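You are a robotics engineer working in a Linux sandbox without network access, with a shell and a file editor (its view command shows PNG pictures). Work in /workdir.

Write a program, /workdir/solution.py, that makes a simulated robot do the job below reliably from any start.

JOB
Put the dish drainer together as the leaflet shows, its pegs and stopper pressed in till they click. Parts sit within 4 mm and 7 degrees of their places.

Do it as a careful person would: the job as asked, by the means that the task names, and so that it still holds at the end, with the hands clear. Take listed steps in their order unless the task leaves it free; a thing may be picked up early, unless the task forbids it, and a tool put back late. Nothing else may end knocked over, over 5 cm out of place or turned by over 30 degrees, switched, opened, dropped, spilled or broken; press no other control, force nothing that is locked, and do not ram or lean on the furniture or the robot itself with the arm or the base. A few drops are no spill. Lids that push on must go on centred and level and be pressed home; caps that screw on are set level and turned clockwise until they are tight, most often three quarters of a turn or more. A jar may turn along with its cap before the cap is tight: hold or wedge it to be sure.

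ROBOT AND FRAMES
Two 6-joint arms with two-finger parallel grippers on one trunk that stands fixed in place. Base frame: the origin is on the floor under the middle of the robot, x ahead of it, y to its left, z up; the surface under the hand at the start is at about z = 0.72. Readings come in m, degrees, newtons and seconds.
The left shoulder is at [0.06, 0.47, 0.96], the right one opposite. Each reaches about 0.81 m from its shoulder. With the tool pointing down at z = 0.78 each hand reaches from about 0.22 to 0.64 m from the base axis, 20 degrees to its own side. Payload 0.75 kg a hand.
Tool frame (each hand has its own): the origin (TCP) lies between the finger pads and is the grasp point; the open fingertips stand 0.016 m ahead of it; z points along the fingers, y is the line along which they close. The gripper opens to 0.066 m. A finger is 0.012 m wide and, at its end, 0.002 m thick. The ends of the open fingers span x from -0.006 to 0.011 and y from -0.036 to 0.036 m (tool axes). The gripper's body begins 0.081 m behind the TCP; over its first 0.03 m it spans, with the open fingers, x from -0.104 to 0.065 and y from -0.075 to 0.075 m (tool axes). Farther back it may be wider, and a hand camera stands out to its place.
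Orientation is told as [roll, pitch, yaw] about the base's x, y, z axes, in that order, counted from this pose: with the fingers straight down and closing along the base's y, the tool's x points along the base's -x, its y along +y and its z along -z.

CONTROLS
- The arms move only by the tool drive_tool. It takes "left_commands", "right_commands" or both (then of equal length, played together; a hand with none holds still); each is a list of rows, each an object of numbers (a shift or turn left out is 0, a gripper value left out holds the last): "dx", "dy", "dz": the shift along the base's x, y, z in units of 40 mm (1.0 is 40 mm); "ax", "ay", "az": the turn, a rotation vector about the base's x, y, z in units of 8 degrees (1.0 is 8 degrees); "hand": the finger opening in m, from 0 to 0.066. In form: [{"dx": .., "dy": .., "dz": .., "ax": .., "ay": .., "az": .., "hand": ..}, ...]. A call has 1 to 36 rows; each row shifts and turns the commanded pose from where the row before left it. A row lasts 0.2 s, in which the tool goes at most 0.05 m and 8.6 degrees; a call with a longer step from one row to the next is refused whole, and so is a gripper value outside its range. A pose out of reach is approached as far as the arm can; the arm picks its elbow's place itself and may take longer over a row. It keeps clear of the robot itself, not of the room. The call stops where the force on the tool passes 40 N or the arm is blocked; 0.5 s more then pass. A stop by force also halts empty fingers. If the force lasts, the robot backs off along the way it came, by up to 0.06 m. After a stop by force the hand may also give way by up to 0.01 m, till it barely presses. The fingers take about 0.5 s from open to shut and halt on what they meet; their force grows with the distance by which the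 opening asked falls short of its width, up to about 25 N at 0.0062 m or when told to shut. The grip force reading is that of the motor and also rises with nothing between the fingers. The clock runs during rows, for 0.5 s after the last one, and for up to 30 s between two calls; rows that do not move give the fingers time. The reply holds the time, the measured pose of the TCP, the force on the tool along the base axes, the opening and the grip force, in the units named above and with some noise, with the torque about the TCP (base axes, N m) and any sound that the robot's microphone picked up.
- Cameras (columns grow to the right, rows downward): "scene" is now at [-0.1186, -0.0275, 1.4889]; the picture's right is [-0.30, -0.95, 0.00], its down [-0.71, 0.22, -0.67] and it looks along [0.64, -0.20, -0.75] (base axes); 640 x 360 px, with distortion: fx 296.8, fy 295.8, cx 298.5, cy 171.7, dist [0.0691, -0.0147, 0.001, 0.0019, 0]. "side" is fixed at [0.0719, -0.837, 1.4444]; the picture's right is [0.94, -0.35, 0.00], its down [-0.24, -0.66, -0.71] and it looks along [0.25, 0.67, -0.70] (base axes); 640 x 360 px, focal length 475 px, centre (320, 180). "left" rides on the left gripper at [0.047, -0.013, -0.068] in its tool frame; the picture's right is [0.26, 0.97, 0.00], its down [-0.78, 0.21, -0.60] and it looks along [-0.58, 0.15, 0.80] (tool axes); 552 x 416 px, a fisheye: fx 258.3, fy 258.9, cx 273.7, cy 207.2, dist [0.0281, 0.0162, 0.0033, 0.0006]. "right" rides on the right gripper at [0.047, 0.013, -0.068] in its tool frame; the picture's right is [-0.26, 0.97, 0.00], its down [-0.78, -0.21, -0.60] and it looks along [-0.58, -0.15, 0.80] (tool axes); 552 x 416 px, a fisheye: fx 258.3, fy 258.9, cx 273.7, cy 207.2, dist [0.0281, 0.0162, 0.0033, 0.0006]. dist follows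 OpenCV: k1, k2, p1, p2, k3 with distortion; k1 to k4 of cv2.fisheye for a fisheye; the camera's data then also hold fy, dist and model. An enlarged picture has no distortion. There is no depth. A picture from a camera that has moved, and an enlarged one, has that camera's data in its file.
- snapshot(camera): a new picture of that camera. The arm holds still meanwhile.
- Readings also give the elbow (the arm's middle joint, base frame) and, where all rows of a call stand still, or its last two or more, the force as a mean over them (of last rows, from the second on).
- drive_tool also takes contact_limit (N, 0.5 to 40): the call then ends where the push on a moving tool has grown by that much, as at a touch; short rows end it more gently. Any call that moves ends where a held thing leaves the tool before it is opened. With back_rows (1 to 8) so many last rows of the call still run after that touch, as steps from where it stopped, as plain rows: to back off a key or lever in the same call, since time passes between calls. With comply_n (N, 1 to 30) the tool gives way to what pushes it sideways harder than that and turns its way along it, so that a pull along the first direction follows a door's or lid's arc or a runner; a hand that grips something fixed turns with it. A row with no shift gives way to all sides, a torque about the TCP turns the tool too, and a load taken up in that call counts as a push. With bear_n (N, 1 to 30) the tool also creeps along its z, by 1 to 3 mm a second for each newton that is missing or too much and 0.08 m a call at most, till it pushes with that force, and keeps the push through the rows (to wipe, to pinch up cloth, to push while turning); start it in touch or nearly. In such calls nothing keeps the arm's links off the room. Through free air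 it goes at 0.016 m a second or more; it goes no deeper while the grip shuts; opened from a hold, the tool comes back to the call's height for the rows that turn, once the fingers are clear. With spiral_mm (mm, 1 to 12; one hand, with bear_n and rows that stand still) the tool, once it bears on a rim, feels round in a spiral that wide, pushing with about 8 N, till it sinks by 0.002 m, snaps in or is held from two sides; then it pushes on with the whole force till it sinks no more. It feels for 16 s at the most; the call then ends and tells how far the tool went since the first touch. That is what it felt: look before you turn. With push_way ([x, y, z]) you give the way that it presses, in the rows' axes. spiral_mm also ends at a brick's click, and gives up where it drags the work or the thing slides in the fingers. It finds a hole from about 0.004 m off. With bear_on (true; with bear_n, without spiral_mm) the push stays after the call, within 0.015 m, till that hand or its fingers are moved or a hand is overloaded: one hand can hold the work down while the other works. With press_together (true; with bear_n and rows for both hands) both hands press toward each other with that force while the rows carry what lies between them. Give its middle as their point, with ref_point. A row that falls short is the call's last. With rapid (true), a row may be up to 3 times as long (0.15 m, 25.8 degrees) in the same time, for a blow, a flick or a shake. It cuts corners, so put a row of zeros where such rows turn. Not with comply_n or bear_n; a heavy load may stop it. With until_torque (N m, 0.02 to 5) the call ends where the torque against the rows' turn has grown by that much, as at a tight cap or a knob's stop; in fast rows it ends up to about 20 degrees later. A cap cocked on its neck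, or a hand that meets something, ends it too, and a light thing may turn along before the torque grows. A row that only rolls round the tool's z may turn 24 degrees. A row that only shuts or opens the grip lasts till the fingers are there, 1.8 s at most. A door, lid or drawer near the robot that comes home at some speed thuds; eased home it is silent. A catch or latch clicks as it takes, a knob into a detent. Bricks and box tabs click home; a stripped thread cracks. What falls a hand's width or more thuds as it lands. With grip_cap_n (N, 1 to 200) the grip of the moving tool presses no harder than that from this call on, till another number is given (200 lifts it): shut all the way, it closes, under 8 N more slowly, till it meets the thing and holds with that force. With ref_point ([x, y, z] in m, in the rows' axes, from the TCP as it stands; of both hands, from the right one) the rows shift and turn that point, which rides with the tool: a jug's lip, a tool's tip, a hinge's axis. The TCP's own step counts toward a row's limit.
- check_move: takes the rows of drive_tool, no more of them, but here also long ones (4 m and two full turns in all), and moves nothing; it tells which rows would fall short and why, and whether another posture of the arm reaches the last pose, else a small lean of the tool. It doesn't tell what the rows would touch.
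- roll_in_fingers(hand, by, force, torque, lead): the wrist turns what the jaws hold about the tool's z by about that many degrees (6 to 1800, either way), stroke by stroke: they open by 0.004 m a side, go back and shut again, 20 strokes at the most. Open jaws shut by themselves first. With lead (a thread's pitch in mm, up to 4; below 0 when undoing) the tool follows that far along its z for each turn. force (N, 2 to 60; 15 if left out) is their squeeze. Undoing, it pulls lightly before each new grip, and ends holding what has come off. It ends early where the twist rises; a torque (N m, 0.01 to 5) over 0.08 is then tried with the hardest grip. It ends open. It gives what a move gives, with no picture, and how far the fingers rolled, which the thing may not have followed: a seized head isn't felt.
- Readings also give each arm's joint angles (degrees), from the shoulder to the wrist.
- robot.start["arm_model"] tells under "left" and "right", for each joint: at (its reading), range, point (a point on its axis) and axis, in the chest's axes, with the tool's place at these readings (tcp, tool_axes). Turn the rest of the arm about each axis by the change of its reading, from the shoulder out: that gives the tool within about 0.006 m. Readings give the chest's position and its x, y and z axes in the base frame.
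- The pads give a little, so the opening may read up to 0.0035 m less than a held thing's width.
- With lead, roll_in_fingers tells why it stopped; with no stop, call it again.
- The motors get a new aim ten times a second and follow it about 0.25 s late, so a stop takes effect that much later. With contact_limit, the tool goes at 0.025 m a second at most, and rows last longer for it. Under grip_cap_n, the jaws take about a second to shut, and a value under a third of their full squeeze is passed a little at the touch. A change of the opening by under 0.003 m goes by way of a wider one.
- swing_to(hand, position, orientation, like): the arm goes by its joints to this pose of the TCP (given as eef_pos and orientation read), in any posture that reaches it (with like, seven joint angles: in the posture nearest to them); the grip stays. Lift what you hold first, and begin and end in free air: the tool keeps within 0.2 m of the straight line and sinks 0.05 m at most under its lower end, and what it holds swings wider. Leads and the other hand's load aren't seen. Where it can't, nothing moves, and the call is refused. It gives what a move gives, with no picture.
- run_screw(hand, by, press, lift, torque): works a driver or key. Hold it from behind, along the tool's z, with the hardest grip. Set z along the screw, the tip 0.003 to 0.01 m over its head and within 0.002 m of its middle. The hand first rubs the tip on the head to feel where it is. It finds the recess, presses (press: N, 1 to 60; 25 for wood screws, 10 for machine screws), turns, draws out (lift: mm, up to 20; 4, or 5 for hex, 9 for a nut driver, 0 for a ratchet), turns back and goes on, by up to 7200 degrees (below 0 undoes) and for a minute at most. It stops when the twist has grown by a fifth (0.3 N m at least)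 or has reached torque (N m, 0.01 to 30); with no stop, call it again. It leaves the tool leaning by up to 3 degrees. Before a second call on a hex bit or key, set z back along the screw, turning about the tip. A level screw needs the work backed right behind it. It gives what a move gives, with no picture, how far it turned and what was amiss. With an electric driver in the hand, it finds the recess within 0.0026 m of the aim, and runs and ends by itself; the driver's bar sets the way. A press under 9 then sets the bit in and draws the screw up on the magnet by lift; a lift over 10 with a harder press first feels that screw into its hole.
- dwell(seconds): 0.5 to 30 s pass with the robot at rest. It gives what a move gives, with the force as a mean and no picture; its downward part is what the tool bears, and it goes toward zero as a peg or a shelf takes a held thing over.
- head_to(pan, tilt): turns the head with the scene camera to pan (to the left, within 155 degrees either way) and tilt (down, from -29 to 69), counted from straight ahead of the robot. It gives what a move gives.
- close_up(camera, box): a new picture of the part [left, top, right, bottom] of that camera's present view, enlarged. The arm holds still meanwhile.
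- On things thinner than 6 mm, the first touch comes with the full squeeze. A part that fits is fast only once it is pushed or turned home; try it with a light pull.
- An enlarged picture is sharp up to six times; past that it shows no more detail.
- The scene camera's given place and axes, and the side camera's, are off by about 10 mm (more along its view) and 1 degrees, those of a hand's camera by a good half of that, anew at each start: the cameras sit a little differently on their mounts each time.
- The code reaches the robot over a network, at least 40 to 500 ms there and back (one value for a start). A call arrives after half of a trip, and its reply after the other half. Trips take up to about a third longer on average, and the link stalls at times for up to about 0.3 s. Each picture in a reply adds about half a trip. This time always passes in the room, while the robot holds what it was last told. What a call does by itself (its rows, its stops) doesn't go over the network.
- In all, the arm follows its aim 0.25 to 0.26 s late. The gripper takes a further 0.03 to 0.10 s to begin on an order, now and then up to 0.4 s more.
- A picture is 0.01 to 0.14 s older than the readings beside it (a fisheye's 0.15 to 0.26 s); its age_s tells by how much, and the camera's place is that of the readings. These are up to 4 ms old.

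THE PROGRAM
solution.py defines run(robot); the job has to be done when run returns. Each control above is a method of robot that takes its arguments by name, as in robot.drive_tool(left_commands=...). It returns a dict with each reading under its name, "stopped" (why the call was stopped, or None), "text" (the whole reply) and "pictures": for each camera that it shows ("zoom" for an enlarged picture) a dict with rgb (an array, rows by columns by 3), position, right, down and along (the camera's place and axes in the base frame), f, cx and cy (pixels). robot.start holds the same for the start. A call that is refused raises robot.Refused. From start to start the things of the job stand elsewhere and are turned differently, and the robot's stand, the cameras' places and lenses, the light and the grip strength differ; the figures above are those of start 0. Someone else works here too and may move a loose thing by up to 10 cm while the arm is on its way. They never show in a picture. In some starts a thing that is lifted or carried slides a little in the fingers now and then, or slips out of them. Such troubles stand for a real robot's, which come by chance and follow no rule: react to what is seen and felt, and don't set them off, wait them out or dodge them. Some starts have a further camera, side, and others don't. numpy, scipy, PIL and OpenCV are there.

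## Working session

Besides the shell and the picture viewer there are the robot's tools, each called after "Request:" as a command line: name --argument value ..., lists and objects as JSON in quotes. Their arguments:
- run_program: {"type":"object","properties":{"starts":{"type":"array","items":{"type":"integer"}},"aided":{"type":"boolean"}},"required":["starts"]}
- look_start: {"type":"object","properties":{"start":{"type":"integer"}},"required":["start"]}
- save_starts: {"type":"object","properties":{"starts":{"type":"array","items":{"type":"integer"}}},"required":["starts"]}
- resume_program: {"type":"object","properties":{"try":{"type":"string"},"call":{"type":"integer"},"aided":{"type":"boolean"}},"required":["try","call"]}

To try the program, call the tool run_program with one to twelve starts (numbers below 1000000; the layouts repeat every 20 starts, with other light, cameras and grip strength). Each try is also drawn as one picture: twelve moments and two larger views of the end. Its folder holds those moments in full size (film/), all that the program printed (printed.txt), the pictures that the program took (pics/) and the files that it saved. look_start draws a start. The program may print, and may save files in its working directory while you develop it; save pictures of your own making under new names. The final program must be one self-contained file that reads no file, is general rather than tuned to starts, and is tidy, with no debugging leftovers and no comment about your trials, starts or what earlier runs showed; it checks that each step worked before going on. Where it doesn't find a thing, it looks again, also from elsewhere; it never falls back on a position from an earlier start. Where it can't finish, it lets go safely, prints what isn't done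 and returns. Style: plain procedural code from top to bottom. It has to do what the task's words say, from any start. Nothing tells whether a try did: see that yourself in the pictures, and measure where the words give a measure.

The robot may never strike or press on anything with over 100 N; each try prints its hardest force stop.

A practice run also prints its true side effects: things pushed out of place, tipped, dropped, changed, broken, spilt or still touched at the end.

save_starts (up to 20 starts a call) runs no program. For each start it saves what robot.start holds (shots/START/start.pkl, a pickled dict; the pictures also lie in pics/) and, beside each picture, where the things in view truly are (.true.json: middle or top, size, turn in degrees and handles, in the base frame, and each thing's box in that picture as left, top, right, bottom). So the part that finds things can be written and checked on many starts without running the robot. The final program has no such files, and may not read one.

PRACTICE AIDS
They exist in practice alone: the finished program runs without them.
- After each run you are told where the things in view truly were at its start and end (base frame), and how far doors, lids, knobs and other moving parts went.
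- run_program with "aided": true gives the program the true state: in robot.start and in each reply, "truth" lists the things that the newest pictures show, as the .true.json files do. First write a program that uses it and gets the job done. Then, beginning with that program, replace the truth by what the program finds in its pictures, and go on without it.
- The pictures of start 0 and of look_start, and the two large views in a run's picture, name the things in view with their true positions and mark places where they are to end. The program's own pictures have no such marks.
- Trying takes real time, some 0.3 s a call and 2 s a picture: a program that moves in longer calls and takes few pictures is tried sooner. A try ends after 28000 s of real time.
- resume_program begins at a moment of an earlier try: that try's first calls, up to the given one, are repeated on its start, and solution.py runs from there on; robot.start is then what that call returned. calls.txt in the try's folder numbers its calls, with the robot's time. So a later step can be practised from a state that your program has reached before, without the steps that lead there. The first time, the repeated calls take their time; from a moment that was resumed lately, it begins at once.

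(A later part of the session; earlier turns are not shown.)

```bash
cd /workdir && cat src/e_arm.py src/k_run.py
```

```text
# ---------------------------------------------------------------- the arms

HANDS = 'left', 'right'
OTHER = dict(left='right', right='left')
SIDE = dict(left=1, right=-1)
UPPER_ARM, KINK, FOREARM_LENGTH, HAND_LENGTH = np.hypot(.0595, .3), np.arctan2(.0595, .3), .3, .1998
LOWEST = np.array([-120, -70, 25, -140, 12, -168]) * DEG
HIGHEST = np.array([120, 68.5, 162, 140, 118, 168]) * DEG
STIFFNESS = np.array([43, 265, 227, 10, 37, 10.])
DOWN = np.diag([-1., 1, -1])
WIDE = 66 * MM
ROW_UNITS, ROW_GRAIN = np.repeat([40 * MM, 8 * DEG], 3), np.repeat([.1 * MM, .01 * DEG], 3)

STATE = {}
ARMS = {hand: {} for hand in HANDS}


def about(axis, a):
    """Rotation matrices about the x (0), y (1) or z (2) axis."""
    R = np.zeros((*np.shape(a), 3, 3))
    i, j = (axis + 1) % 3, (axis + 2) % 3
    R[..., axis, axis] = 1
    R[..., i, i] = R[..., j, j] = np.cos(a)
    R[..., j, i] = np.sin(a)
    R[..., i, j] = -np.sin(a)
    return R


def shoulder(hand):
    return np.array([.06, .47 * SIDE[hand], .96])


def chain(hand, q):
    """In the robot's frame: the tool's pose, the forearm's pose, and a point and the axis of each joint."""
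    waist = about(2, q[0])
    upper = waist @ about(1, q[1])
    fore = upper @ about(1, q[2]) @ about(2, q[3])
    tool = fore @ about(1, q[4]) @ about(2, q[5])
    root = shoulder(hand)
    elbow = root + upper @ [.0595, 0, .3]
    wrist = elbow + fore[:, 2] * FOREARM_LENGTH
    return (pose(wrist + tool[:, 2] * HAND_LENGTH, tool), pose(elbow, fore),
            np.array([root, root, elbow, wrist, wrist, wrist]),
            np.array([EZ, waist[:, 1], waist[:, 1], fore[:, 2], fore[:, 1], tool[:, 2]]))


def jacobian(hand, q):
    T, _, points, axes = chain(hand, q)
    return np.vstack([np.cross(axes, T[:3, 3] - points).T, axes.T])


def solve_joints(hand, T):
    """Joint angles for poses in the robot's frame; out of reach, the elbow comes out straight."""
    w = T[..., :3, 3] - T[..., :3, 2] * HAND_LENGTH - shoulder(hand)
    c = ((w ** 2).sum(-1) - UPPER_ARM ** 2 - FOREARM_LENGTH ** 2) / (2 * UPPER_ARM * FOREARM_LENGTH)
    bend = np.arccos(np.clip(c, -1, 1))
    waist = np.arctan2(w[..., 1], w[..., 0])
    upper = (np.arctan2(np.hypot(w[..., 0], w[..., 1]), w[..., 2])
             - np.arctan2(FOREARM_LENGTH * np.sin(bend), UPPER_ARM + FOREARM_LENGTH * np.cos(bend)))
    M = about(1, -upper - bend) @ about(2, -waist) @ T[..., :3, :3]
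    return np.stack([waist, upper - KINK, bend + KINK, np.arctan2(M[..., 1, 2], M[..., 0, 2]),
                     np.arccos(np.clip(M[..., 2, 2], -1, 1)), np.arctan2(M[..., 2, 1], -M[..., 2, 0])], -1)


def loads(hand, q):
    """The torque of the arm's own weight at each joint."""
    T, _, points, axes = chain(hand, q)
    masses = (points[2], 1.0, 2), (points[3], 1.0, 3), (T[:3, 3], .3, 6)
    torque = np.zeros(6)
    for point, mass, n in masses:
        lever = point - points[:n]
        torque[:n] += 9.81 * mass * (axes[:n, 1] * lever[:, 0] - axes[:n, 0] * lever[:, 1])
    return torque


def lead(hand, q, way):
    """How far each joint's aim must lie from q, for it to rest there (way 0) or to move up to it (1, -1)."""
    load = loads(hand, q)
    friction = np.array([.13, .53, .31, .14, .21, .18]) + np.array([0, .075, 0, .28, 0, 0]) * abs(load)
    return (friction * way - np.array([0, .173, .098, .75, .47, 0]) * load) * DEG


def read_pose(reply, hand):
    roll, pitch, yaw = np.radians(reply[hand + '_orientation'])
    return pose(reply[hand + '_eef_pos'], about(2, yaw) @ about(1, pitch) @ about(0, roll) @ DOWN)


def take_readings(reply):
    """Notes each arm's joint angles, made finer by the reading of its pose, its opening, and any click."""
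    for hand in HANDS:
        q = np.radians(np.delete(reply[hand + '_joint angles'], 2))
        q[[0, 3, 5]] *= -SIDE[hand]
        weight = np.r_[[1 / (.1 * MM)] * 3, [1 / (.1 * DEG)] * 3]
        A = np.vstack([jacobian(hand, q) * weight[:, None], np.eye(6) / (.05 * DEG)])
        miss = difference(read_pose(reply, hand), chain(hand, q)[0])
        q += np.linalg.lstsq(A, np.r_[miss * weight, np.zeros(6)], rcond=None)[0]
        ARMS[hand].update(q=q, opening=reply[hand + '_gripper_width'])
    STATE['snapped'] = STATE.get('snapped') or 'snap' in str(reply.get('heard'))
    return reply


def swing(hand, q):
    """Goes through free air by the robot's own means, after which the commanded pose is known."""
    aim = chain(hand, q + lead(hand, q, 0))[0]
    R = aim[:3, :3] @ DOWN
    angles = np.degrees([np.arctan2(R[2, 1], R[2, 2]), -np.arcsin(R[2, 0]), np.arctan2(R[1, 0], R[0, 0])])
    like = np.degrees(np.insert(q * np.where([1, 0, 0, 1, 0, 1], -SIDE[hand], 1), 2, 0))
    take_readings(STATE['robot'].swing_to(hand=hand, position=aim[:3, 3].tolist(), orientation=angles.tolist(),
                                          like=like.tolist()))
    ARMS[hand]['aim'] = aim


def send(hand, aims, opening=None):
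    """Commands these joint angles, a row each. The fingers narrow at the start, or widen at the end.

    The rows are rounded as the robot would round them, so that the commanded pose stays known."""
    arm, rows, poses = ARMS[hand], [], [ARMS[hand]['aim']]
    for q in aims:
        aim = chain(hand, q)[0]
        step = difference(aim, poses[-1])
        pieces = int(max(np.linalg.norm(step[:3]) / .048, np.linalg.norm(step[3:]) / (8.3 * DEG))) + 1
        for to_go in range(pieces, 0, -1):
            step = np.round(difference(aim, poses[-1]) / to_go / ROW_GRAIN) * ROW_GRAIN
            rows.append(dict(zip(('dx', 'dy', 'dz', 'ax', 'ay', 'az'), (step / ROW_UNITS).tolist())))
            poses.append(nudged(poses[-1], step))
    if opening is not None:
        rows[0 if opening < arm['opening'] else max(0, len(rows) - 5)]['hand'] = float(opening)
    for i in range(0, len(rows), 36):
        reply = take_readings(STATE['robot'].drive_tool(**{hand + '_commands': rows[i:i + 36]}))
        arm['aim'] = poses[min(i + 36, len(rows))]
        if reply['stopped']:
            arm['aim'] = chain(hand, arm['q'] + lead(hand, arm['q'], 0))[0]
            raise Trouble(f"the {hand} arm was stopped: {reply['stopped']}")


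def follow(hand, path, opening=None, trims=0):
    """Drives the joints along a path, making up for sag and friction, and leaves them at ease."""
    steps = np.diff(np.vstack([ARMS[hand]['q'], path]), axis=0)
    ways = np.sign(steps) * (abs(steps).sum(0) > .05 * DEG)
    aims = list(path + trims + [lead(hand, q, way) for q, way in zip(path, ways)])
    send(hand, aims + aims[-1:] * 3 + [path[-1] + lead(hand, path[-1], 0)], opening)


def relax(hand):
    """Takes the strain out of an arm, where it stands."""
    send(hand, [ARMS[hand]['q'] + lead(hand, ARMS[hand]['q'], 0)] * 2)


def joint_line(hand, a, b, pace=1.0):
    """Rows of joint angles from a to b that start and end gently."""
    tools = [chain(hand, a + (b - a) * t)[0] for t in np.linspace(0, 1, 7)]
    steps = np.array([difference(u, v) for u, v in zip(tools, tools[1:])])
    rows = max(np.linalg.norm(steps[:, :3], axis=1).max() * 6 / .03,
               np.linalg.norm(steps[:, 3:], axis=1).max() * 6 / (6.5 * DEG), abs(b - a).max() / (7 * DEG))
    speed = np.ones(int(rows / pace) + 3)
    speed[[0, -1]], speed[[1, -2]] = .25, .65
    return a + (b - a) * (np.cumsum(speed) / speed.sum())[:, None]


# ---------------------------------------------------------------- the job

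# The left hand's x, y, yaw and tilt for its first views of the tray; the right hand's are their mirror images.
FIRST_VIEWS = [(-.12, .17, 0, 0), (-.1, .12, 40, 20), (-.05, .12, -50, 25)]


def calibrate(hand):
    """Learns where this hand's camera and fingers truly are, from views of the fingers and the tray."""
    s, verdicts = SIDE[hand], []
    doubt_hand(hand)
    for (x, y, yaw, tilt), opening in zip(FIRST_VIEWS, (66, 40, 18)):
        R = about(2, (RNG.uniform(-4, 4) - 50 * s) * DEG) @ about(1, -tilt * DEG) @ about(2, yaw * s * DEG) @ DOWN
        travel(hand, pose([x, y * s, .17], R), opening * MM)
        pic = take_picture(hand)
        for names in [hand + ' finger 1', hand + ' finger -1'], ['tray']:
            verdicts += absorb([pic], names).values()
    park(hand)
    ARMS[hand]['calibrated'] = verdicts.count('seen') >= len(verdicts) - 1 and verdicts[-1] == 'seen'


def survey():
    """Looks over the table from the head, with the arms out of the way, for whatever is missing."""
    first = not STATE['framed']
    for hand in HANDS:
        if first:
            swing(hand, solve_joints(hand, pose([.33, .6 * SIDE[hand], 1.05], DOWN)))
        else:
            park(hand)
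    if first:
        STATE['robot'].head_to(pan=-3 + RNG.uniform(-2, 2), tilt=52)
    pic = survey_picture()
    if not PARTS['tray']['known']:
        find_tray(pic)
    if not FIXTURES:
        find_leaflet(pic)
    find_parts(pic, table_spots(), not first)
    STATE['surveyed'] = not missing(*KIT)


def get_ready():
    """Finds the tray and the parts, and calibrates both hands."""
    if not PARTS['tray']['known']:
        survey()
    for hand in HANDS:
        if not ARMS[hand]['calibrated']:
            calibrate(hand)
        if not ARMS[hand]['calibrated']:
            FIRST_VIEWS.append(FIRST_VIEWS.pop(0))
            raise Trouble(f"the {hand} hand's camera does not make out its fingers and the tray")


def bring_camera(points):
    """Brings a hand's camera, best the nearer one, to where it sees these points; gives the hand, if one gets there."""
    hands = sorted(HANDS, key=lambda h: np.linalg.norm(apply(VALUES['robot'], shoulder(h)) - points.mean(0)))
    return next((hand for hand in hands if watch(hand, points, tool_pose(OTHER[hand]))), None)


def look_closer(spot):
    """Searches round a spot with a hand's camera."""
    hand = bring_camera(box(spot + EZ * .02, (.04, .04, .03)))
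    if hand:
        find_parts(take_picture(hand, box(spot + EZ * .04, (.16, .16, .1))), [spot], True)


def look_in_seat(name, seat):
    """A part that has gone missing close to its seat may have dropped into it."""
    last_seen, T = VALUES[name], seat_pose(seat)
    believe(name, T, part_spread(seat[0], T, (1.5, 1.5, 3), 3))
    PARTS[name]['known'] = True
    pic = take_picture('scene', corners(name, 25 * MM))
    cameras, bodies = world()
    others = [body for other, body in bodies.items() if other != name]
    if colour_share(pic, cameras['scene'], seat[0], T, others) < .45 or absorb([pic], [name])[name] != 'seen':
        forget(name)
        VALUES[name] = last_seen


def take_stock(seat):
    """Makes sure of where the loose parts are. The hands go looking for any that the head does not see.

    After each search in vain for the part that is needed, the next one goes farther and takes likenesses less strictly.
    A slim part that has fallen is also looked at from a second side."""
    for name in loose_parts('stopper', 'rail', 'cup'):
        if not see(name, ['scene']):
            forget(name)
    if STATE['surveyed'] and loose_parts(seat[0]):
        return
    for hand in HANDS:
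        park(hand)
    for name in missing(seat[0]):
        if name in VALUES and np.linalg.norm((VALUES[name] - seat_pose(seat))[:2, 3]) < 25 * MM:
            look_in_seat(name, seat)
    if missing(*KIT):
        survey()
    last_seen = [place(name)[:3, 3] for name in missing(*KIT) if name in VALUES] or [np.zeros(3)]
    spots = sorted(table_spots(), key=lambda spot: np.linalg.norm(spot - last_seen, axis=1).min())
    for k, spot in enumerate(spots[:4 + 7 * STATE['searches']]):
        if missing(*KIT) and (k < 4 or not loose_parts(seat[0])):
            look_closer(spot)
    STATE['surveyed'] = True
    if not loose_parts(seat[0]):
        STATE['searches'] += 1
        raise Trouble(f'no {seat[0]} is to be seen')
    for name in loose_parts(seat[0]):
        hand = seat[0] in HOLDERS and place(name)[2, 2] < .95 and bring_camera(corners(name))
        if hand:
            see_loose(name, [hand, 'scene'])


def advance(seat):
    """Takes the next step towards filling a seat."""
    hand = next((hand for hand in HANDS if ARMS[hand]['holds']), None)
    if hand and seat[0] in ROUND and STATE['snapped']:
        return leave_in_seat(hand, ARMS[hand]['holds'], seat, [hand, 'scene'])
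    if not PARTS['tray']['known']:
        return survey()
    if hand is None:
        take_stock(seat)
        for name in loose_parts(seat[0]):
            if seat[0] not in ROUND and sits_well(name, seat):
                return note_seated(name, seat, place(name))
        return pick_up(*choose_pickup(seat))
    if ARMS[hand]['unsure'] or kind_of(ARMS[hand]['holds']) != seat[0]:
        return set_aside(hand)
    name, grip = ARMS[hand]['holds'], held_grip(hand)
    goal = seat_station(hand, [grip], name, seat)
    cost, k = best_pose(goal, 0)
    relay = choose_relay(hand, [(0, grip)], name, seat) if cost > RELAY_COST + 3 else dict(cost=np.inf)
    if relay['cost'] < cost:
        return hand_over(hand, relay) if relay['in_air'] else put_down(hand, relay['pose'])
    if cost == np.inf:
        return set_aside(hand)
    insert(hand, name, seat, goal['poses'][k])


def fill(seat):
    for _ in range(12):
        if not part_in(seat):
            advance(seat)
    if not part_in(seat):
        raise Trouble(f'no {seat[0]} gets to its seat')


def recover():
    """After a trouble: notes what the hands still hold, and takes them out of tight places."""
    for hand in HANDS:
        arm = ARMS[hand]
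        if arm['holds'] and not is_holding(hand):
            believe(arm['holds'], place(arm['holds']), pose_spread(0, 0))
            forget(arm['holds'])
            arm['holds'] = None
    for hand in sorted(HANDS, key=lambda h: bool(ARMS[h]['holds'])) if STATE['framed'] else []:
        arm, name = ARMS[hand], ARMS[hand]['holds']
        tight = gap_between(moving_bodies(hand, arm['q'], arm['opening']), obstacles(hand, name)) < 10 * MM
        with suppress(Trouble):
            if not name and arm['grip'] and (tight or not STATE['surveyed']):
                set_fingers(hand, max(arm['opening'], arm['grip']['opening']))
                glide(hand, backed(tool_pose(hand), BACK * .7), 5 * MM)
            elif name and tight and not (kind_of(name) in ROUND and STATE['snapped']):
                glide(hand, raised(tool_pose(hand), lift_height(name)), 3 * MM)
    for hand in HANDS:
        if not ARMS[hand]['holds'] and STATE['framed']:
            park(hand)
    for hand in HANDS:
        if ARMS[hand]['holds'] and ARMS[hand]['unsure']:
            ARMS[hand]['unsure'] = not see(ARMS[hand]['holds'], [hand, 'scene'])


def check_seat(name, seat):
    """Looks at a seated part from the head and, if that leaves doubt, from a hand; frees the seat if it sits badly."""
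    as_left = VALUES[name]
    leaning_in_seat = part_spread(seat[0], as_left, .6, (2, 1, .5), EZ * 10 * MM)
    believe(name, as_left, leaning_in_seat)
    if see(name, ['scene'], landmarks(seat)) and sits_well(name, seat):
        return
    believe(name, as_left, leaning_in_seat)
    if not see(name, [bring_camera(corners(name)) or 'scene'], landmarks(seat)):
        forget(name)
    elif not sits_well(name, seat):
        believe(name, place(name), part_spread(seat[0], place(name), 2, 3))
        PARTS[name]['seat'] = None


def check_assembly():
    """With the hands clear, looks once more at the parts that no click holds."""
    for seat in SEATS[::-1]:
        for hand in HANDS:
            park(hand)
        if part_in(seat) and seat[0] in ('hoop', 'cup', 'divider'):
            check_seat(part_in(seat), seat)


def clear_hand(hand):
    if ARMS[hand]['holds']:
        set_aside(hand)
    park(hand)


def attempt(step, *arguments):
    """Does a step, and tells whether it went without trouble."""
    try:
        step(*arguments)
        return True
    except (Trouble, STATE['robot'].Refused) as trouble:
        print('Trouble:', trouble)
        return False


def persist(times, step, *arguments):
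    """Tries a step up to so many times, tidying up after each trouble; tells whether it worked."""
    for _ in range(times):
        if attempt(step, *arguments):
            return True
        if not attempt(recover):
            attempt(recover)
    return False


def assemble():
    """Fills the seats in the leaflet's order, and tells whether all the parts sit well in the end."""
    for _ in range(3):
        if not all(persist(8, fill, seat) for seat in SEATS) or not persist(3, check_assembly):
            return False
        if all(part_in(seat) for seat in SEATS):
            return True
    return False


def run(robot):
    """Puts the dish drainer together; failing that, clears the hands and tells what is left."""
    STATE.update(robot=robot, framed=False, surveyed=False, searches=0, snapped=False)
    PARTS.update({name: dict(kind=name.split()[0], known=False, seat=None)
                  for name in ['tray'] + [f'{kind} {i + 1}' for kind, count in KIT.items() for i in range(count)]})
    start_beliefs(robot.start)
    if persist(7, get_ready) and assemble():
        print('The dish drainer is put together.')
        return
    for hand in HANDS if STATE['framed'] else []:
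        persist(2, clear_hand, hand)
    print('Not done:', ', '.join(f'{kind} {i + 1}' for kind, i in SEATS if not part_in((kind, i))) or 'the last check')
```

```bash
cd /workdir && cat src/z_dev.py sh.py ins.py; ls runs | tail -40
```

```text
# ---- development hooks
import pickle, time, os, sys, zlib
np.set_printoptions(precision=2, suppress=True, linewidth=220)
DEV = dict(n=0, pics=0, calls=0, log=[], t0=time.process_time(), clock=0)
class Spy:
    def __init__(s, r): s.r = r; s.start = r.start; s.Refused = r.Refused
    def __getattr__(s, n):
        def f(**kw):
            if DEV['clock'] > DEV.get('cap', 2300): raise RuntimeError('time cap')
            r = getattr(s.r, n)(**kw); DEV['calls'] += 1
            if 'clock' in r: DEV['clock'] = r['clock']
            if 'truth' in r: DEV['truth'] = list({(t['name'], tuple(np.round(t['centre'], 2))): t for t in (DEV.get('truth', []) if n == 'close_up' else []) + r['truth']}.values())
            if any('out of reach' in k for k in r): say('REACH', [v for k, v in r.items() if 'out of reach' in k])
            if r.get('heard') or r.get('stopped'): say(n, 'HEARD', r.get('heard'), 'STOPPED', r.get('stopped'))
            for p in r.get('pictures', {}).values(): DEV['pics'] += 1; p['no'] = DEV['pics']
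            DEV['log'].append((n, kw, {k: v for k, v in r.items() if k != 'pictures'}))
            return r
        return f
def say(*a): print(f"[{DEV['calls']} {DEV['clock']:.0f}s]", *a, flush=True)
def devstate():
    return dict(V=dict(VALUES), S=dict(SLOTS), P=PARTS, F=[(([k for k in HOLDERS if HOLDERS[k] is s] or ['leaflet'])[0], T) for s, T in FIXTURES], A=ARMS,
                ST={k: v for k, v in STATE.items() if k not in ('robot', 'survey', 'first survey')})
def devload(d):
    for a, b in ((VALUES, d['V']), (SLOTS, d['S']), (PARTS, d['P']), (ARMS, d['A'])): a.clear(); a.update(b)
    STATE.update({'searches': 0, **d['ST']}); FIXTURES[:] = [(HOLDERS.get(k, LEAFLET), T) for k, T in d['F']]
def meta(p): return {k: v for k, v in p.items() if k not in ('rgb', 'smooth', 'change') and not isinstance(k, tuple)}
def keep_look(n, pics, names):
    if DEV.get('save', True):
        os.makedirs('looks', exist_ok=True)
        jp = [cv2.imencode('.jpg', np.ascontiguousarray(p['rgb'][:, :, ::-1]), [1, 96, cv2.IMWRITE_JPEG_SAMPLING_FACTOR, cv2.IMWRITE_JPEG_SAMPLING_FACTOR_444])[1] for p in pics]
        open(f"looks/{n}.pkl", 'wb').write(zlib.compress(pickle.dumps(dict(devstate(), pics=[meta(p) for p in pics], jp=jp, names=names, truth=DEV.get('truth'))), 1))
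_survey_picture = survey_picture
def survey_picture():
    p = _survey_picture(); DEV['s'] = DEV.get('s', 0) + 1; keep_look(f"s{DEV['s']}", [p], []); say('survey', DEV['s']); return p
_absorb, _match, _follow = absorb, match, follow
def match(pics, names):
    r = _match(pics, names); DEV['res'].append((names, r)); return r
def absorb(pics, names, *a, **k):
    DEV['n'] += 1; DEV['res'] = []; t0 = time.process_time()
    if pics[0]['rgb'].shape[1] < 900: keep_look(DEV['n'], pics, names)
    before = {h: tool_pose(h) for h in HANDS}
    out = _absorb(pics, names, *a, **k)
    n, r = DEV['res'][0]
    s = ' '.join(f"{pics[t['view']]['camera'][0]}:{n[t['thing']].replace(' ','')}={t['good'].sum()}/{len(t['good'])}" for t in r['terms'])
    d = ' '.join(f"{h[0]}{np.linalg.norm(x[:3]) / MM:.1f}mm/{np.linalg.norm(x[3:]) / DEG:.2f}" for h in HANDS for x in [difference(tool_pose(h), before[h])] if any(p['camera'] == h for p in pics))
    say(f"L{DEV['n']}", s, f"odd {r['odd']:.1f}", d, ' '.join(f'{k}:{v.upper()}' for k, v in out.items() if v != 'seen'), f'{time.process_time() - t0:.1f}s')
    DEV['log'].append(('look', DEV['n'], {h: (ARMS[h]['q'], joint_errors(h, ARMS[h]['q'], VALUES), tool_pose(h)) for h in HANDS}))
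    DEV['res'] = []
    return out
def follow(hand, path, *a, **k):
    q0 = ARMS[hand]['q']; out = _follow(hand, path, *a, **k)
    DEV['log'].append(('follow', hand, (q0, np.array(path), ARMS[hand]['q'], np.zeros((2, 6)))))
    return out
def wrap(fn, before=None, after=None):
    f = globals()[fn]
    def g(*a, **k):
        if before: say(*before(*a, **k))
        out = f(*a, **k)
        if after and after(out, *a, **k): say(*after(out, *a, **k))
        return out
    globals()[fn] = g
def fitline():
    h = next((h for h in HANDS if ARMS[h]['holds']), None); seat = DEV.get('seat')
    if not h or not seat: return ''
    n = ARMS[h]['holds']; m = misfit(n, seat) / MM
    return f"{m.round(1).ravel()} tilt {(place(n)[:2, 2] / DEG).round(1)}" if abs(m[:, :2]).max() < 30 else ''
def last_force(h): return next(r for n, _, r in DEV['log'][::-1] if n == 'drive_tool')[h + '_contact_force']
def _adv(seat): DEV['seat'] = seat; return '=====', seat
wrap('advance', _adv)
wrap('choose_pickup', None, lambda o, seat: ('PICK', o[0], o[1], o[2]['point'] / MM, 'z', (place(o[1]) @ o[3] @ o[2]['taking'])[:3, 2], 'at', place(o[1])[:3, 3] / MM, 'axis', place(o[1])[:3, 2]))
wrap('set_fingers', None, lambda o, h, w: ('fingers', h, round(w / MM), '->', round(ARMS[h]['opening'] / MM, 1)))
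wrap('peck', None, lambda o, h, st, goal, *a, **k: ('PECK' if ARMS[h]['holds'] and (st - goal)[2, 3] > 12 * MM else 'peck', fitline() or (inv(goal) @ tool_pose(h))[:3, 3] / MM))
_swing = swing
def swing(h, q):
    before = chain(h, ARMS[h]['q'])[0]; _swing(h, q); d = difference(chain(h, ARMS[h]['q'])[0], before) / np.repeat([MM, DEG], 3)
    if abs(d).max() > 2: say('SWING moved', h, d)
wrap('steady_slant', None, lambda o, *a: ('slant', o))
wrap('push', None, lambda o, h, goal, f: ('push', f, fitline(), last_force(h)))
wrap('see_held', None, lambda o, *a, **k: ('held', fitline()))
wrap('hand_over', lambda h, r: ('HANDOVER', h, round(r['cost'], 1), r['grip']['point'] / MM))
wrap('put_down', lambda h, T: ('PUTDOWN', h, T[:3, 3] / MM, T[:3, 2]))
wrap('insert', lambda h, n, seat, G: ('INSERT', h, n, 'z', (G @ inv(VALUES[n]))[:3, 2], 'q', (joints_for(h, G @ inv(VALUES[n])) / DEG).round(0)))
wrap('survey', None, lambda o: ('surveyed; missing', [n for n, p in PARTS.items() if not p['known']]))
wrap('look_closer', lambda s: ('LOOKCLOSER', s))
wrap('set_aside', lambda h: ('SETASIDE', h))
wrap('draw_tray_nearer', lambda h, *a: ('DRAW', h, VALUES['tray'][:2, 3] / MM))
wrap('leave_in_seat', None, lambda o, h, n, seat, c: ('SEATED', n, (misfit(n, seat) / MM).round(1).ravel(), 'tilt', (place(n)[:2, 2] / DEG).round(1), 'tray', (VALUES['tray'][:2, 3] / MM).round(1), round(rotvec(VALUES['tray'][:3, :3])[2] / DEG, 1)))
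wrap('find_path', None, lambda o, *a: ('path', len(o)) if len(o) > 4 else ())
wrap('recover', lambda: ('RECOVER',))
wrap('try_turns', lambda *a: ('TRYTURNS',))
wrap('bring_camera', None, lambda o, p: ('BRING', o))
wrap('check_assembly', lambda: ('CHECK',))
_say = say; LINES = []
def say(*a):
    LINES.append(f"[{DEV['calls']} {DEV['clock']:.0f}s] " + ' '.join(str(x) for x in a)); DEV['out'].write(LINES[-1] + '\n'); DEV['out'].flush()
DEV['out'] = sys.stdout
_print = print
def print(*a, **k):
    if DEV['out'] is not sys.stdout: say('PRINT', *a)
    _print(*([f"[{DEV['calls']} {DEV['clock']:.0f}s]"] if DEV['out'] is not sys.stdout else []), *a, **k)
_run = run
def run(robot):
    DEV['out'] = open('out.txt', 'w')
    try: _run(Spy(robot))
    except Exception:
        import traceback; print(traceback.format_exc()[-900:])
    finally:
        open('log.pkl', 'wb').write(zlib.compress(pickle.dumps([(n, a, {k: v for k, v in b.items() if k != 'text'} if isinstance(b, dict) else b) for n, a, b in DEV['log']]))); print('cpu', round(time.process_time() - DEV['t0']))
import sys,re
L=open(f'runs/{sys.argv[1]}/out.txt').read().split('\n')
idx=[i for i,l in enumerate(L) if 'INSERT' in l]
i=idx[int(sys.argv[2])]
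for l in L[i:]:
    if not re.search(r'\] L\d+ ',l) or 'AMISS' in l: print(re.sub(r'^\[\d+ ','[',l)[:150])
    if 'SEATED' in l or 'Trouble' in l: break
import sys,glob,re
for f in sorted(glob.glob(f'runs/{sys.argv[1]}*/out.txt')):
    s=f.split('start')[1][:3]+': '
    for l in open(f):
        if 'INSERT' in l: w=l.split();s+=f' {w[3][0].upper()}{w[4][:2]}';
        elif ' PECK ' in l: s+='|'
        elif ' peck ' in l and 'tilt' in l: s+='.'
        elif 'SEATED' in l: s+='+'
        elif 'Trouble' in l and 'not a number' not in l: s+='!'
        elif 'HANDOVER' in l: s+=' HO'
        elif 'PUTDOWN' in l: s+=' PD'
    print(re.sub(r'\.+',lambda m:str(len(m[0])),s))
026_start419
027_start504
027_start505
027_start506
027_start511
027_start513
027_start514
027_start515
027_start517
027_start521
027_start522
027_start529
027_start532
029_start600
029_start602
029_start603
029_start605
029_start607
029_start608
029_start609
029_start610
029_start612
029_start616
029_start618
029_start619
030_start616
031_start700
031_start701
031_start702
031_start704
031_start706
031_start711
031_start712
031_start713
031_start714
031_start715
031_start716
031_start717
032_start704
032_start712
```

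```bash
cd /workdir && python ins.py 032; python ins.py 026; grep -n "INSERT\|Trouble" runs/032_start704/out.txt | cut -c1-170
```

```text
704:  Rst1|+ Lra1|+ Lra1|+ Lho1|+ Lho1|+ Lho1|+ Lho1|+ Lho1|+ Lho1|+ HO Lpe1|+ HO Lpe1|+ Rpe1||1||1||1||1||! Rpe1||1||1||1||1||! Rpe1||1||1||1||1||! Rpe1||1||1||1||1||! Rpe1||1||1||1||1||! Rpe1||1||1||1||1||! Rpe1||1||1||1||1||! Rpe1||1||1||1||1|+ Rcu1|+ Rdi1||1||1||1|+
712:  Rst1|+ Lra1|+ PD Lra1|+ Lho1|+ Lho1|+ Lho1|+ Lho1|+ Lho1|+ Lho1|+ HO Lpe1||1|+ HO Lpe1|+ Rpe1||1||1||1||1||! Rpe1||1||1||1||1|+ Rcu1||+ Rdi1||1||1||1||1||! Rdi1||1|+
400:  Rst1|+ Rra1|+ Lra1|+ Lho1|1|+ Lho1|+ Lho1|+ Lho1|+ Lho1|+ Lho1|+ Rpe1|+ Rpe1|+ Rpe1|+ Rcu1|+ Rdi1|+
401:  Rst1|+ Lra1|+ Lra1|+ Lho1|+ Lho1|+ Lho1|+ Lho1|1|+ Lho1|+ Lho1|+ Rpe1|+ HO Lpe1|+ Rpe1|+ Rcu1|+ Rdi1|+
402:  PD Rst1|+ Lra1|+ Lra1|+ Lho1|+ Lho1|+ Lho1|+ Lho1|+ Lho1|+ Lho1|+ Rpe1|+ HO Lpe1|+ Rpe1||+ Rcu1|+ Rdi1|+ Rho1|1|1|1|1|1|1! HO HO Rho1|1|1|1|+
403:  Rst1|+ Lra1|+ PD Lra1|+ Lho1|+ Lho1|+ Lho1|+ Lho1|+ Lho1|+ Lho1|+ HO Lpe1|+ HO Lpe1|+ Rpe1|+! Rcu1||1|+ Rdi1||1||1||+
407: !! HO PD Rst1|+ Rra1|+ Rra1|+ Lho1|+ Lho1|+ Lho1|+ Lho1|+ Lho1|+ Lho1|! Lho1|+ Rpe1|+ Rpe1|+ Rpe1|+ Rcu1|+ Rdi1|+
408:  Rst1|+ Lra1|+ Rra1|+ Lho1|1|+ Lho1|+ Lho1|+ Lho1|+ Lho1|1|+ Lho1|+ Rpe1||1||1|+ HO Lpe1|+ Rpe1|+ Rcu1|+ Rdi1|+
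409:  Rst1|+ Lra1|+ Lra1||+ Lho1|1|1|1|1! HO HO Lho1|+ Lho1|+ Lho1|+ Lho1|+ Lho1|+ Lho1|+ Rpe1|+ HO Lpe1||1||1||1||+ HO HO Rpe1|+ Rcu1|+ Rdi1|+
410:  HO Lst1|+ Lra1|+ Lra1|+ Lho1|+ Lho1|+ Lho1|+ Lho1|+ Lho1|+ Lho1|1|1|1|1|1|1|+ HO Lpe1|+ HO Lpe1|+ Rpe1|+ Rcu1|+ Rdi1|+
412:  Rst1|+ Lra1|+ HO HO PD Lra1|+ Lho1|+ Lho1|+ Lho1|+ Lho1|+ Lho1|+ Lho1|+ HO Lpe1|+ HO Lpe1|+ Rpe1||1||1||1||1|+ Rcu1|+ Rdi1|+
416:  Rst1|+ Lra1|+ Lra1|+ Lho1|+ Lho1|+ Lho1|+ Lho1|+ Lho1|+ Lho1|+ Rpe1|+ HO Lpe1|+ Rpe1|+ Rcu1|+ Rdi1|+
418:  Lst! Lst! Lst1||1|+ Lra1|+ Lra1|+ Lho1|+ Lho1|1|1|1|+ Lho1|+ Lho1|1|1|+ Lho1|+ Lho1|+ HO Lpe1|+ HO Lpe1|+ Rpe1|+ Rcu1|+ Rdi1|+
419:  Rst1|+ Rra1|+ Lra1|+ Lho1|+ Lho1|+ Lho1|+ Lho1|+ Lho1|+ Lho1|+ Rpe1|+ HO Lpe1|+ Rpe1|+ Rcu1|+ Rdi1|+
32:[52 116s] INSERT right stopper 1 z [ 0.15  0.15 -0.98] q [45. 55. 60.  2. 57. -5.]
58:[85 190s] INSERT left rail 2 z [ 0.  0. -1.] q [-42.  53.  62.   0.  67.  48.]
85:[121 252s] INSERT left rail 1 z [-0.01 -0.33 -0.94] q [-27.  60.  50. -20.  65.  71.]
111:[154 310s] INSERT left hoop 6 z [ 0.17 -0.34 -0.93] q [-41.  52.  52. -10.  58. -39.]
138:[189 375s] INSERT left hoop 4 z [ 0.19 -0.17 -0.97] q [-42.  51.  52.  -0.  65. -43.]
165:[223 438s] INSERT left hoop 2 z [ 0.17  0.   -0.99] q [-42.  53.  49.   7.  74. -43.]
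192:[261 512s] INSERT left hoop 3 z [ 0.06  0.03 -1.  ] q [-38.  53.  49.   3.  80. -38.]
220:[296 573s] INSERT left hoop 5 z [ 0.05  0.03 -1.  ] q [-35.  47.  58.   4.  75. -36.]
248:[331 636s] INSERT left hoop 1 z [-0.18 -0.17 -0.97] q [-26.  49.  57. -14.  82. -22.]
287:[383 754s] INSERT left peg 3 z [ 0.43 -0.26 -0.87] q [-33.  53.  49.   1.  51.  -4.]
327:[436 883s] INSERT left peg 2 z [ 0.42 -0.25 -0.87] q [-26.  44.  67.  -3.  42.   6.]
356:[472 963s] INSERT right peg 1 z [ 0.75  0.44 -0.5 ] q [ 44.  64.  42. -39.  23.  42.]
385:[511 1060s] PRINT Trouble: the peg 1 does not find its way in
388:[514 1072s] INSERT right peg 1 z [ 0.75  0.43 -0.5 ] q [ 44.  64.  42. -38.  23.  41.]
417:[551 1156s] PRINT Trouble: the peg 1 does not find its way in
420:[554 1168s] INSERT right peg 1 z [ 0.6   0.6  -0.52] q [ 39.  64.  43.  16.  20. -21.]
449:[591 1254s] PRINT Trouble: the peg 1 does not find its way in
452:[594 1266s] INSERT right peg 1 z [ 0.74  0.42 -0.53] q [ 44.  65.  39. -33.  26.  35.]
481:[631 1352s] PRINT Trouble: the peg 1 does not find its way in
484:[634 1364s] INSERT right peg 1 z [ 0.6   0.6  -0.53] q [ 40.  64.  42.  16.  20. -21.]
513:[671 1452s] PRINT Trouble: the peg 1 does not find its way in
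516:[674 1464s] INSERT right peg 1 z [ 0.59  0.59 -0.55] q [ 40.  64.  40.  13.  23. -18.]
545:[711 1549s] PRINT Trouble: the peg 1 does not find its way in
548:[714 1561s] INSERT right peg 1 z [ 0.72  0.42 -0.55] q [ 44.  66.  37. -28.  28.  30.]
577:[751 1647s] PRINT Trouble: the peg 1 does not find its way in
580:[754 1659s] INSERT right peg 1 z [ 0.58  0.58 -0.57] q [ 40.  65.  38.  12.  25. -17.]
630:[813 1788s] INSERT right cup 1 z [ 0.49  0.01 -0.87] q [  46.   59.   43.  -22.   61. -130.]
663:[857 1876s] INSERT right divider 1 z [ 0.    0.77 -0.64] q [24. 60. 47. 56. 64. 87.]
```

```bash
cd /workdir && python sh.py 032_start704 11; python sh.py 032_start704 13; python sh.py 032_start704 18; python sh.py 032_start704 20
```

```text
[963s] INSERT right peg 1 z [ 0.75  0.44 -0.5 ] q [ 44.  64.  42. -39.  23.  42.]
[984s] held [ 1.2 -2.5 34.9] tilt [-0.   0.2]
[984s] slant [0.2 0.2 1. ]
[990s] peck [ 3.6  2.5 33.4] tilt [-0.7 -0.6]
[990s] held [ 2.9  3.  32.9] tilt [-0.6 -0.6]
[998s] PECK [ 0.5  0.7 21.4] tilt [-0.5 -0.3]
[1002s] PECK [ 2.2  2.5 29.3] tilt [-0.8 -0.8]
[1005s] peck [ 2.5  2.4 32. ] tilt [-0.5 -0.5]
[1005s] held [ 3.   1.8 31.9] tilt [-0.6 -0.4]
[1012s] PECK [-1.1 -0.5 19.8] tilt [-0.2 -0.4]
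[1016s] PECK [ 1.9  0.5 28.5] tilt [-0.8 -0.6]
[1020s] peck [ 2.1  3.6 35. ] tilt [-0.5 -0.7]
[1020s] held [ 2.6  4.7 35.3] tilt [-0.8 -1.1]
[1027s] PECK [-0.  -1.  20.8] tilt [-0.4 -0.3]
[1032s] PECK [-0.1  1.1 25.1] tilt [-0.7 -0.7]
[1035s] peck [ 3.1  3.6 37.3] tilt [-0.6 -0.8]
[1035s] held [ 3.3  4.2 37. ] tilt [-0.7 -1. ]
[1041s] PECK [-1.  -0.2 22.6] tilt [-0.3 -0.3]
[1046s] PECK [ 0.5  1.3 28.3] tilt [-0.7 -0.7]
[1049s] peck [ 4.1  3.  37.4] tilt [-0.7 -0.8]
[1049s] held [ 3.9  3.4 37.2] tilt [-0.7 -0.8]
[1055s] PECK [ 0.3 -0.1 23.4] tilt [-0.5 -0.4]
[1060s] PECK [ 1.2  0.3 27.9] tilt [-0.7 -0.4]
[1060s] PRINT Trouble: the peg 1 does not find its way in
[1168s] INSERT right peg 1 z [ 0.6   0.6  -0.52] q [ 39.  64.  43.  16.  20. -21.]
[1182s] held [-0.6  1.1 35.6] tilt [-0.1 -0.2]
[1182s] slant [0.2  0.22 1.  ]
[1187s] peck [ 3.9  3.5 38. ] tilt [-0.9 -0.6]
[1187s] held [ 3.6  3.8 37.3] tilt [-0.8 -0.6]
[1194s] PECK [ 1.4  1.  25.5] tilt [-0.7 -0.5]
[1198s] PECK [-1.3 -0.8 21.9] tilt [-0.3 -0.2]
[1201s] peck [ 4.4  3.2 38.5] tilt [-0.8 -0.9]
[1201s] held [ 4.2  3.2 38.3] tilt [-0.8 -0.8]
[1208s] PECK [ 1.1  1.4 28.1] tilt [-0.7 -0.6]
[1212s] PECK [ 2.2  1.1 28. ] tilt [-0.9 -0.6]
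[1216s] peck [ 3.8  3.4 36.3] tilt [-0.9 -0.7]
[1216s] held [ 4.4  3.5 36.3] tilt [-1.  -0.8]
[1222s] PECK [ 0.1 -0.4 23.9] tilt [-0.4 -0.4]
[1226s] PECK [ 0.4 -0.3 25.7] tilt [-0.6 -0.4]
[1230s] peck [ 3.6  3.7 37.5] tilt [-0.7 -0.8]
[1230s] held [ 3.5  3.6 37.7] tilt [-0.7 -0.7]
[1236s] PECK [-0.1 -0.5 23.5] tilt [-0.6 -0.2]
[1240s] PECK [ 1.4  1.  27.4] tilt [-0.7 -0.5]
[1243s] peck [ 3.3  1.5 32.9] tilt [-0.5 -0.3]
[1243s] held [ 3.5  1.5 33.1] tilt [-0.6 -0.4]
[1250s] PECK [ 0.3  0.5 23.2] tilt [-0.5 -0.4]
[1254s] PECK [ 0.7  0.4 25.1] tilt [-0.6 -0.5]
[1254s] PRINT Trouble: the peg 1 does not find its way in
[1659s] INSERT right peg 1 z [ 0.58  0.58 -0.57] q [ 40.  65.  38.  12.  25. -17.]
[1672s] held [ 1.7  1.6 37.3] tilt [-0.7 -0.6]
[1672s] slant [0.19 0.23 1.  ]
[1678s] peck [ 4.2  2.4 36.2] tilt [-0.7 -0.7]
[1678s] held [ 4.2  2.4 35.8] tilt [-0.7 -0.8]
[1685s] PECK [-0.   1.1 22. ] tilt [-0.4 -0.5]
[1689s] PECK [ 1.4  0.2 25. ] tilt [-0.7 -0.6]
[1692s] peck [ 3.8  2.6 34.7] tilt [-0.8 -0.6]
[1692s] held [ 3.5  2.5 34.9] tilt [-0.7 -0.5]
[1699s] PECK [ 0.4 -1.  21.1] tilt [-0.4 -0.3]
[1704s] PECK [ 0.2 -1.1 23.3] tilt [-0.6 -0.2]
[1707s] peck [ 3.6  2.9 36.1] tilt [-0.6 -0.6]
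[1707s] held [ 3.9  2.7 36.2] tilt [-0.7 -0.5]
[1713s] PECK [ 1.3  1.2 23.4] tilt [-0.7 -0.5]
[1718s] PECK [-0.7  1.  24.4] tilt [-0.6 -0.5]
[1721s] peck [ 3.6  3.1 35.9] tilt [-0.7 -0.8]
[1721s] held [ 3.9  3.2 36. ] tilt [-0.8 -0.7]
[1728s] PECK [-0.5 -0.6 19.4] tilt [-0.3 -0.4]
[1732s] PECK [-1.   0.8 20.6] tilt [-0.5 -0.4]
[1735s] peck [ 2.8  1.6 29.6] tilt [-0.5 -0.3]
[1735s] held [ 3.2  1.6 29.3] tilt [-0.7 -0.3]
[1742s] PECK [-0.6 -0.6 18.5] tilt [-0.4 -0. ]
[1744s] push 1.0 [-0.7 -0.5 14.7] tilt [-0.   0.3] [-18.1, -13.3, 2.7]
[1746s] push 1.0 [ 0.7  0.6 13.2] tilt [-0.2  0. ] [-3.9, -1.5, 4.5]
[1748s] push 1.0 [ 0.7  0.3 11.9] tilt [-0.3  0.1] [-6.4, -4.8, 4.5]
[1751s] push 3.0 [-2.2 -2.3  7.2] tilt [0.3 0.7] [1.8, 0.7, 7.3]
[1753s] push 3.0 [0.3 0.2 6.4] tilt [-0.3  0.1] [-1.8, -1.6, 8.4]
[1755s] push 5.0 [-1.5 -3.9  2.7] tilt [0.  1.1] [-7.8, -6.1, 8.0]
[1758s] drive_tool HEARD snap STOPPED None
[1758s] push 5.0 [-1.3 -2.2  0.9] tilt [-0.   0.7] [-7.2, -5.5, 10.4]
[1760s] fingers right 28 -> 28.1
[1764s] SEATED peg 1 [ 0. -0.  0.] tilt [0. 0.] tray [0.1 0.3] -0.0
[1876s] INSERT right divider 1 z [ 0.    0.77 -0.64] q [24. 60. 47. 56. 64. 87.]
[1886s] held [ -3.1   0.3 106.3  -3.1   0.3 107.1] tilt [ 0.  -0.8]
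[1886s] slant [-0.06  0.42  1.  ]
[1892s] peck [  1.9   3.8 108.9   1.8   3.8 109.5] tilt [-1.5 -0.6]
[1892s] held [  2.    3.4 108.3   1.9   3.4 108.8] tilt [-1.5 -0.6]
[1899s] PECK [ 2.4 -0.9 98.1  2.3 -0.9 98.3] tilt [-1.5 -0.3]
[1903s] PECK [ 0.5  0.3 94.9  0.4  0.3 95.2] tilt [-1.3 -0.4]
[1906s] peck [  1.4   3.5 108.    1.2   3.4 108.4] tilt [-1.6 -0.4]
[1906s] held [  1.5   3.4 107.9   1.3   3.4 108.5] tilt [-1.6 -0.7]
[1913s] PECK [-1.1 -1.1 91.4 -1.1 -1.1 91.6] tilt [-0.8 -0.2]
[1917s] PECK [-0.  -1.5 94.2 -0.1 -1.5 94.3] tilt [-1.2 -0.2]
[1921s] peck [  1.6   3.2 107.5   1.6   3.2 107.8] tilt [-1.5 -0.4]
[1921s] held [  1.3   2.6 107.7   1.2   2.6 107.9] tilt [-1.5 -0.2]
[1928s] PECK [ 0.7 -0.6 94.1  0.8 -0.6 94.5] tilt [-1.1 -0.5]
[1932s] PECK [ 1.   0.3 94.1  1.1  0.3 94.6] tilt [-1.2 -0.6]
[1935s] peck [  1.2   2.9 102.3   1.4   2.9 102.8] tilt [-1.1 -0.5]
[1935s] held [  1.1   2.8 102.6   1.2   2.8 103. ] tilt [-1.1 -0.6]
[1942s] PECK [-1.1 -1.3 88.3 -1.1 -1.3 88.4] tilt [-0.9 -0.1]
[1944s] push 1.0 [-1.  -3.  81.  -0.9 -3.  80.4] tilt [-0.5  0.6] [-13.8, -6.8, 0.2]
[1947s] push 1.0 [-0.5 -0.9 63.2 -0.7 -0.9 62.9] tilt [-0.4  0.3] [2.4, 0.7, 3.6]
[1950s] push 1.0 [-0.6 -1.2 43.  -0.8 -1.2 42.7] tilt [-0.5  0.4] [5.7, 3.0, 2.2]
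[1954s] push 1.0 [-0.3 -0.4 25.9 -0.5 -0.4 25.7] tilt [-0.7  0.2] [3.5, 1.8, 2.8]
[1957s] push 1.0 [-0.2 -0.8  8.3 -0.5 -0.8  8. ] tilt [-0.8  0.3] [3.7, 1.9, 2.6]
[1959s] push 1.0 [ 0.   0.6  1.2 -0.3  0.6  1.3] tilt [-0.7 -0.1] [-1.7, -2.6, 7.0]
[1962s] push 3.0 [ 0.8 -0.6  1.   0.5 -0.6  0.6] tilt [-1.2  0.4] [9.4, 2.7, 13.1]
[1963s] held [1.  0.9 1.4 0.7 0.8 1.4] tilt [-0.6 -0.2]
[1966s] fingers right 19 -> 19.0
[1970s] SEATED divider 1 [0.5 0.7 1.4 0.6 0.7 1.3] tilt [-0.5 -0.1] tray [0.3 0.6] 0.1
```

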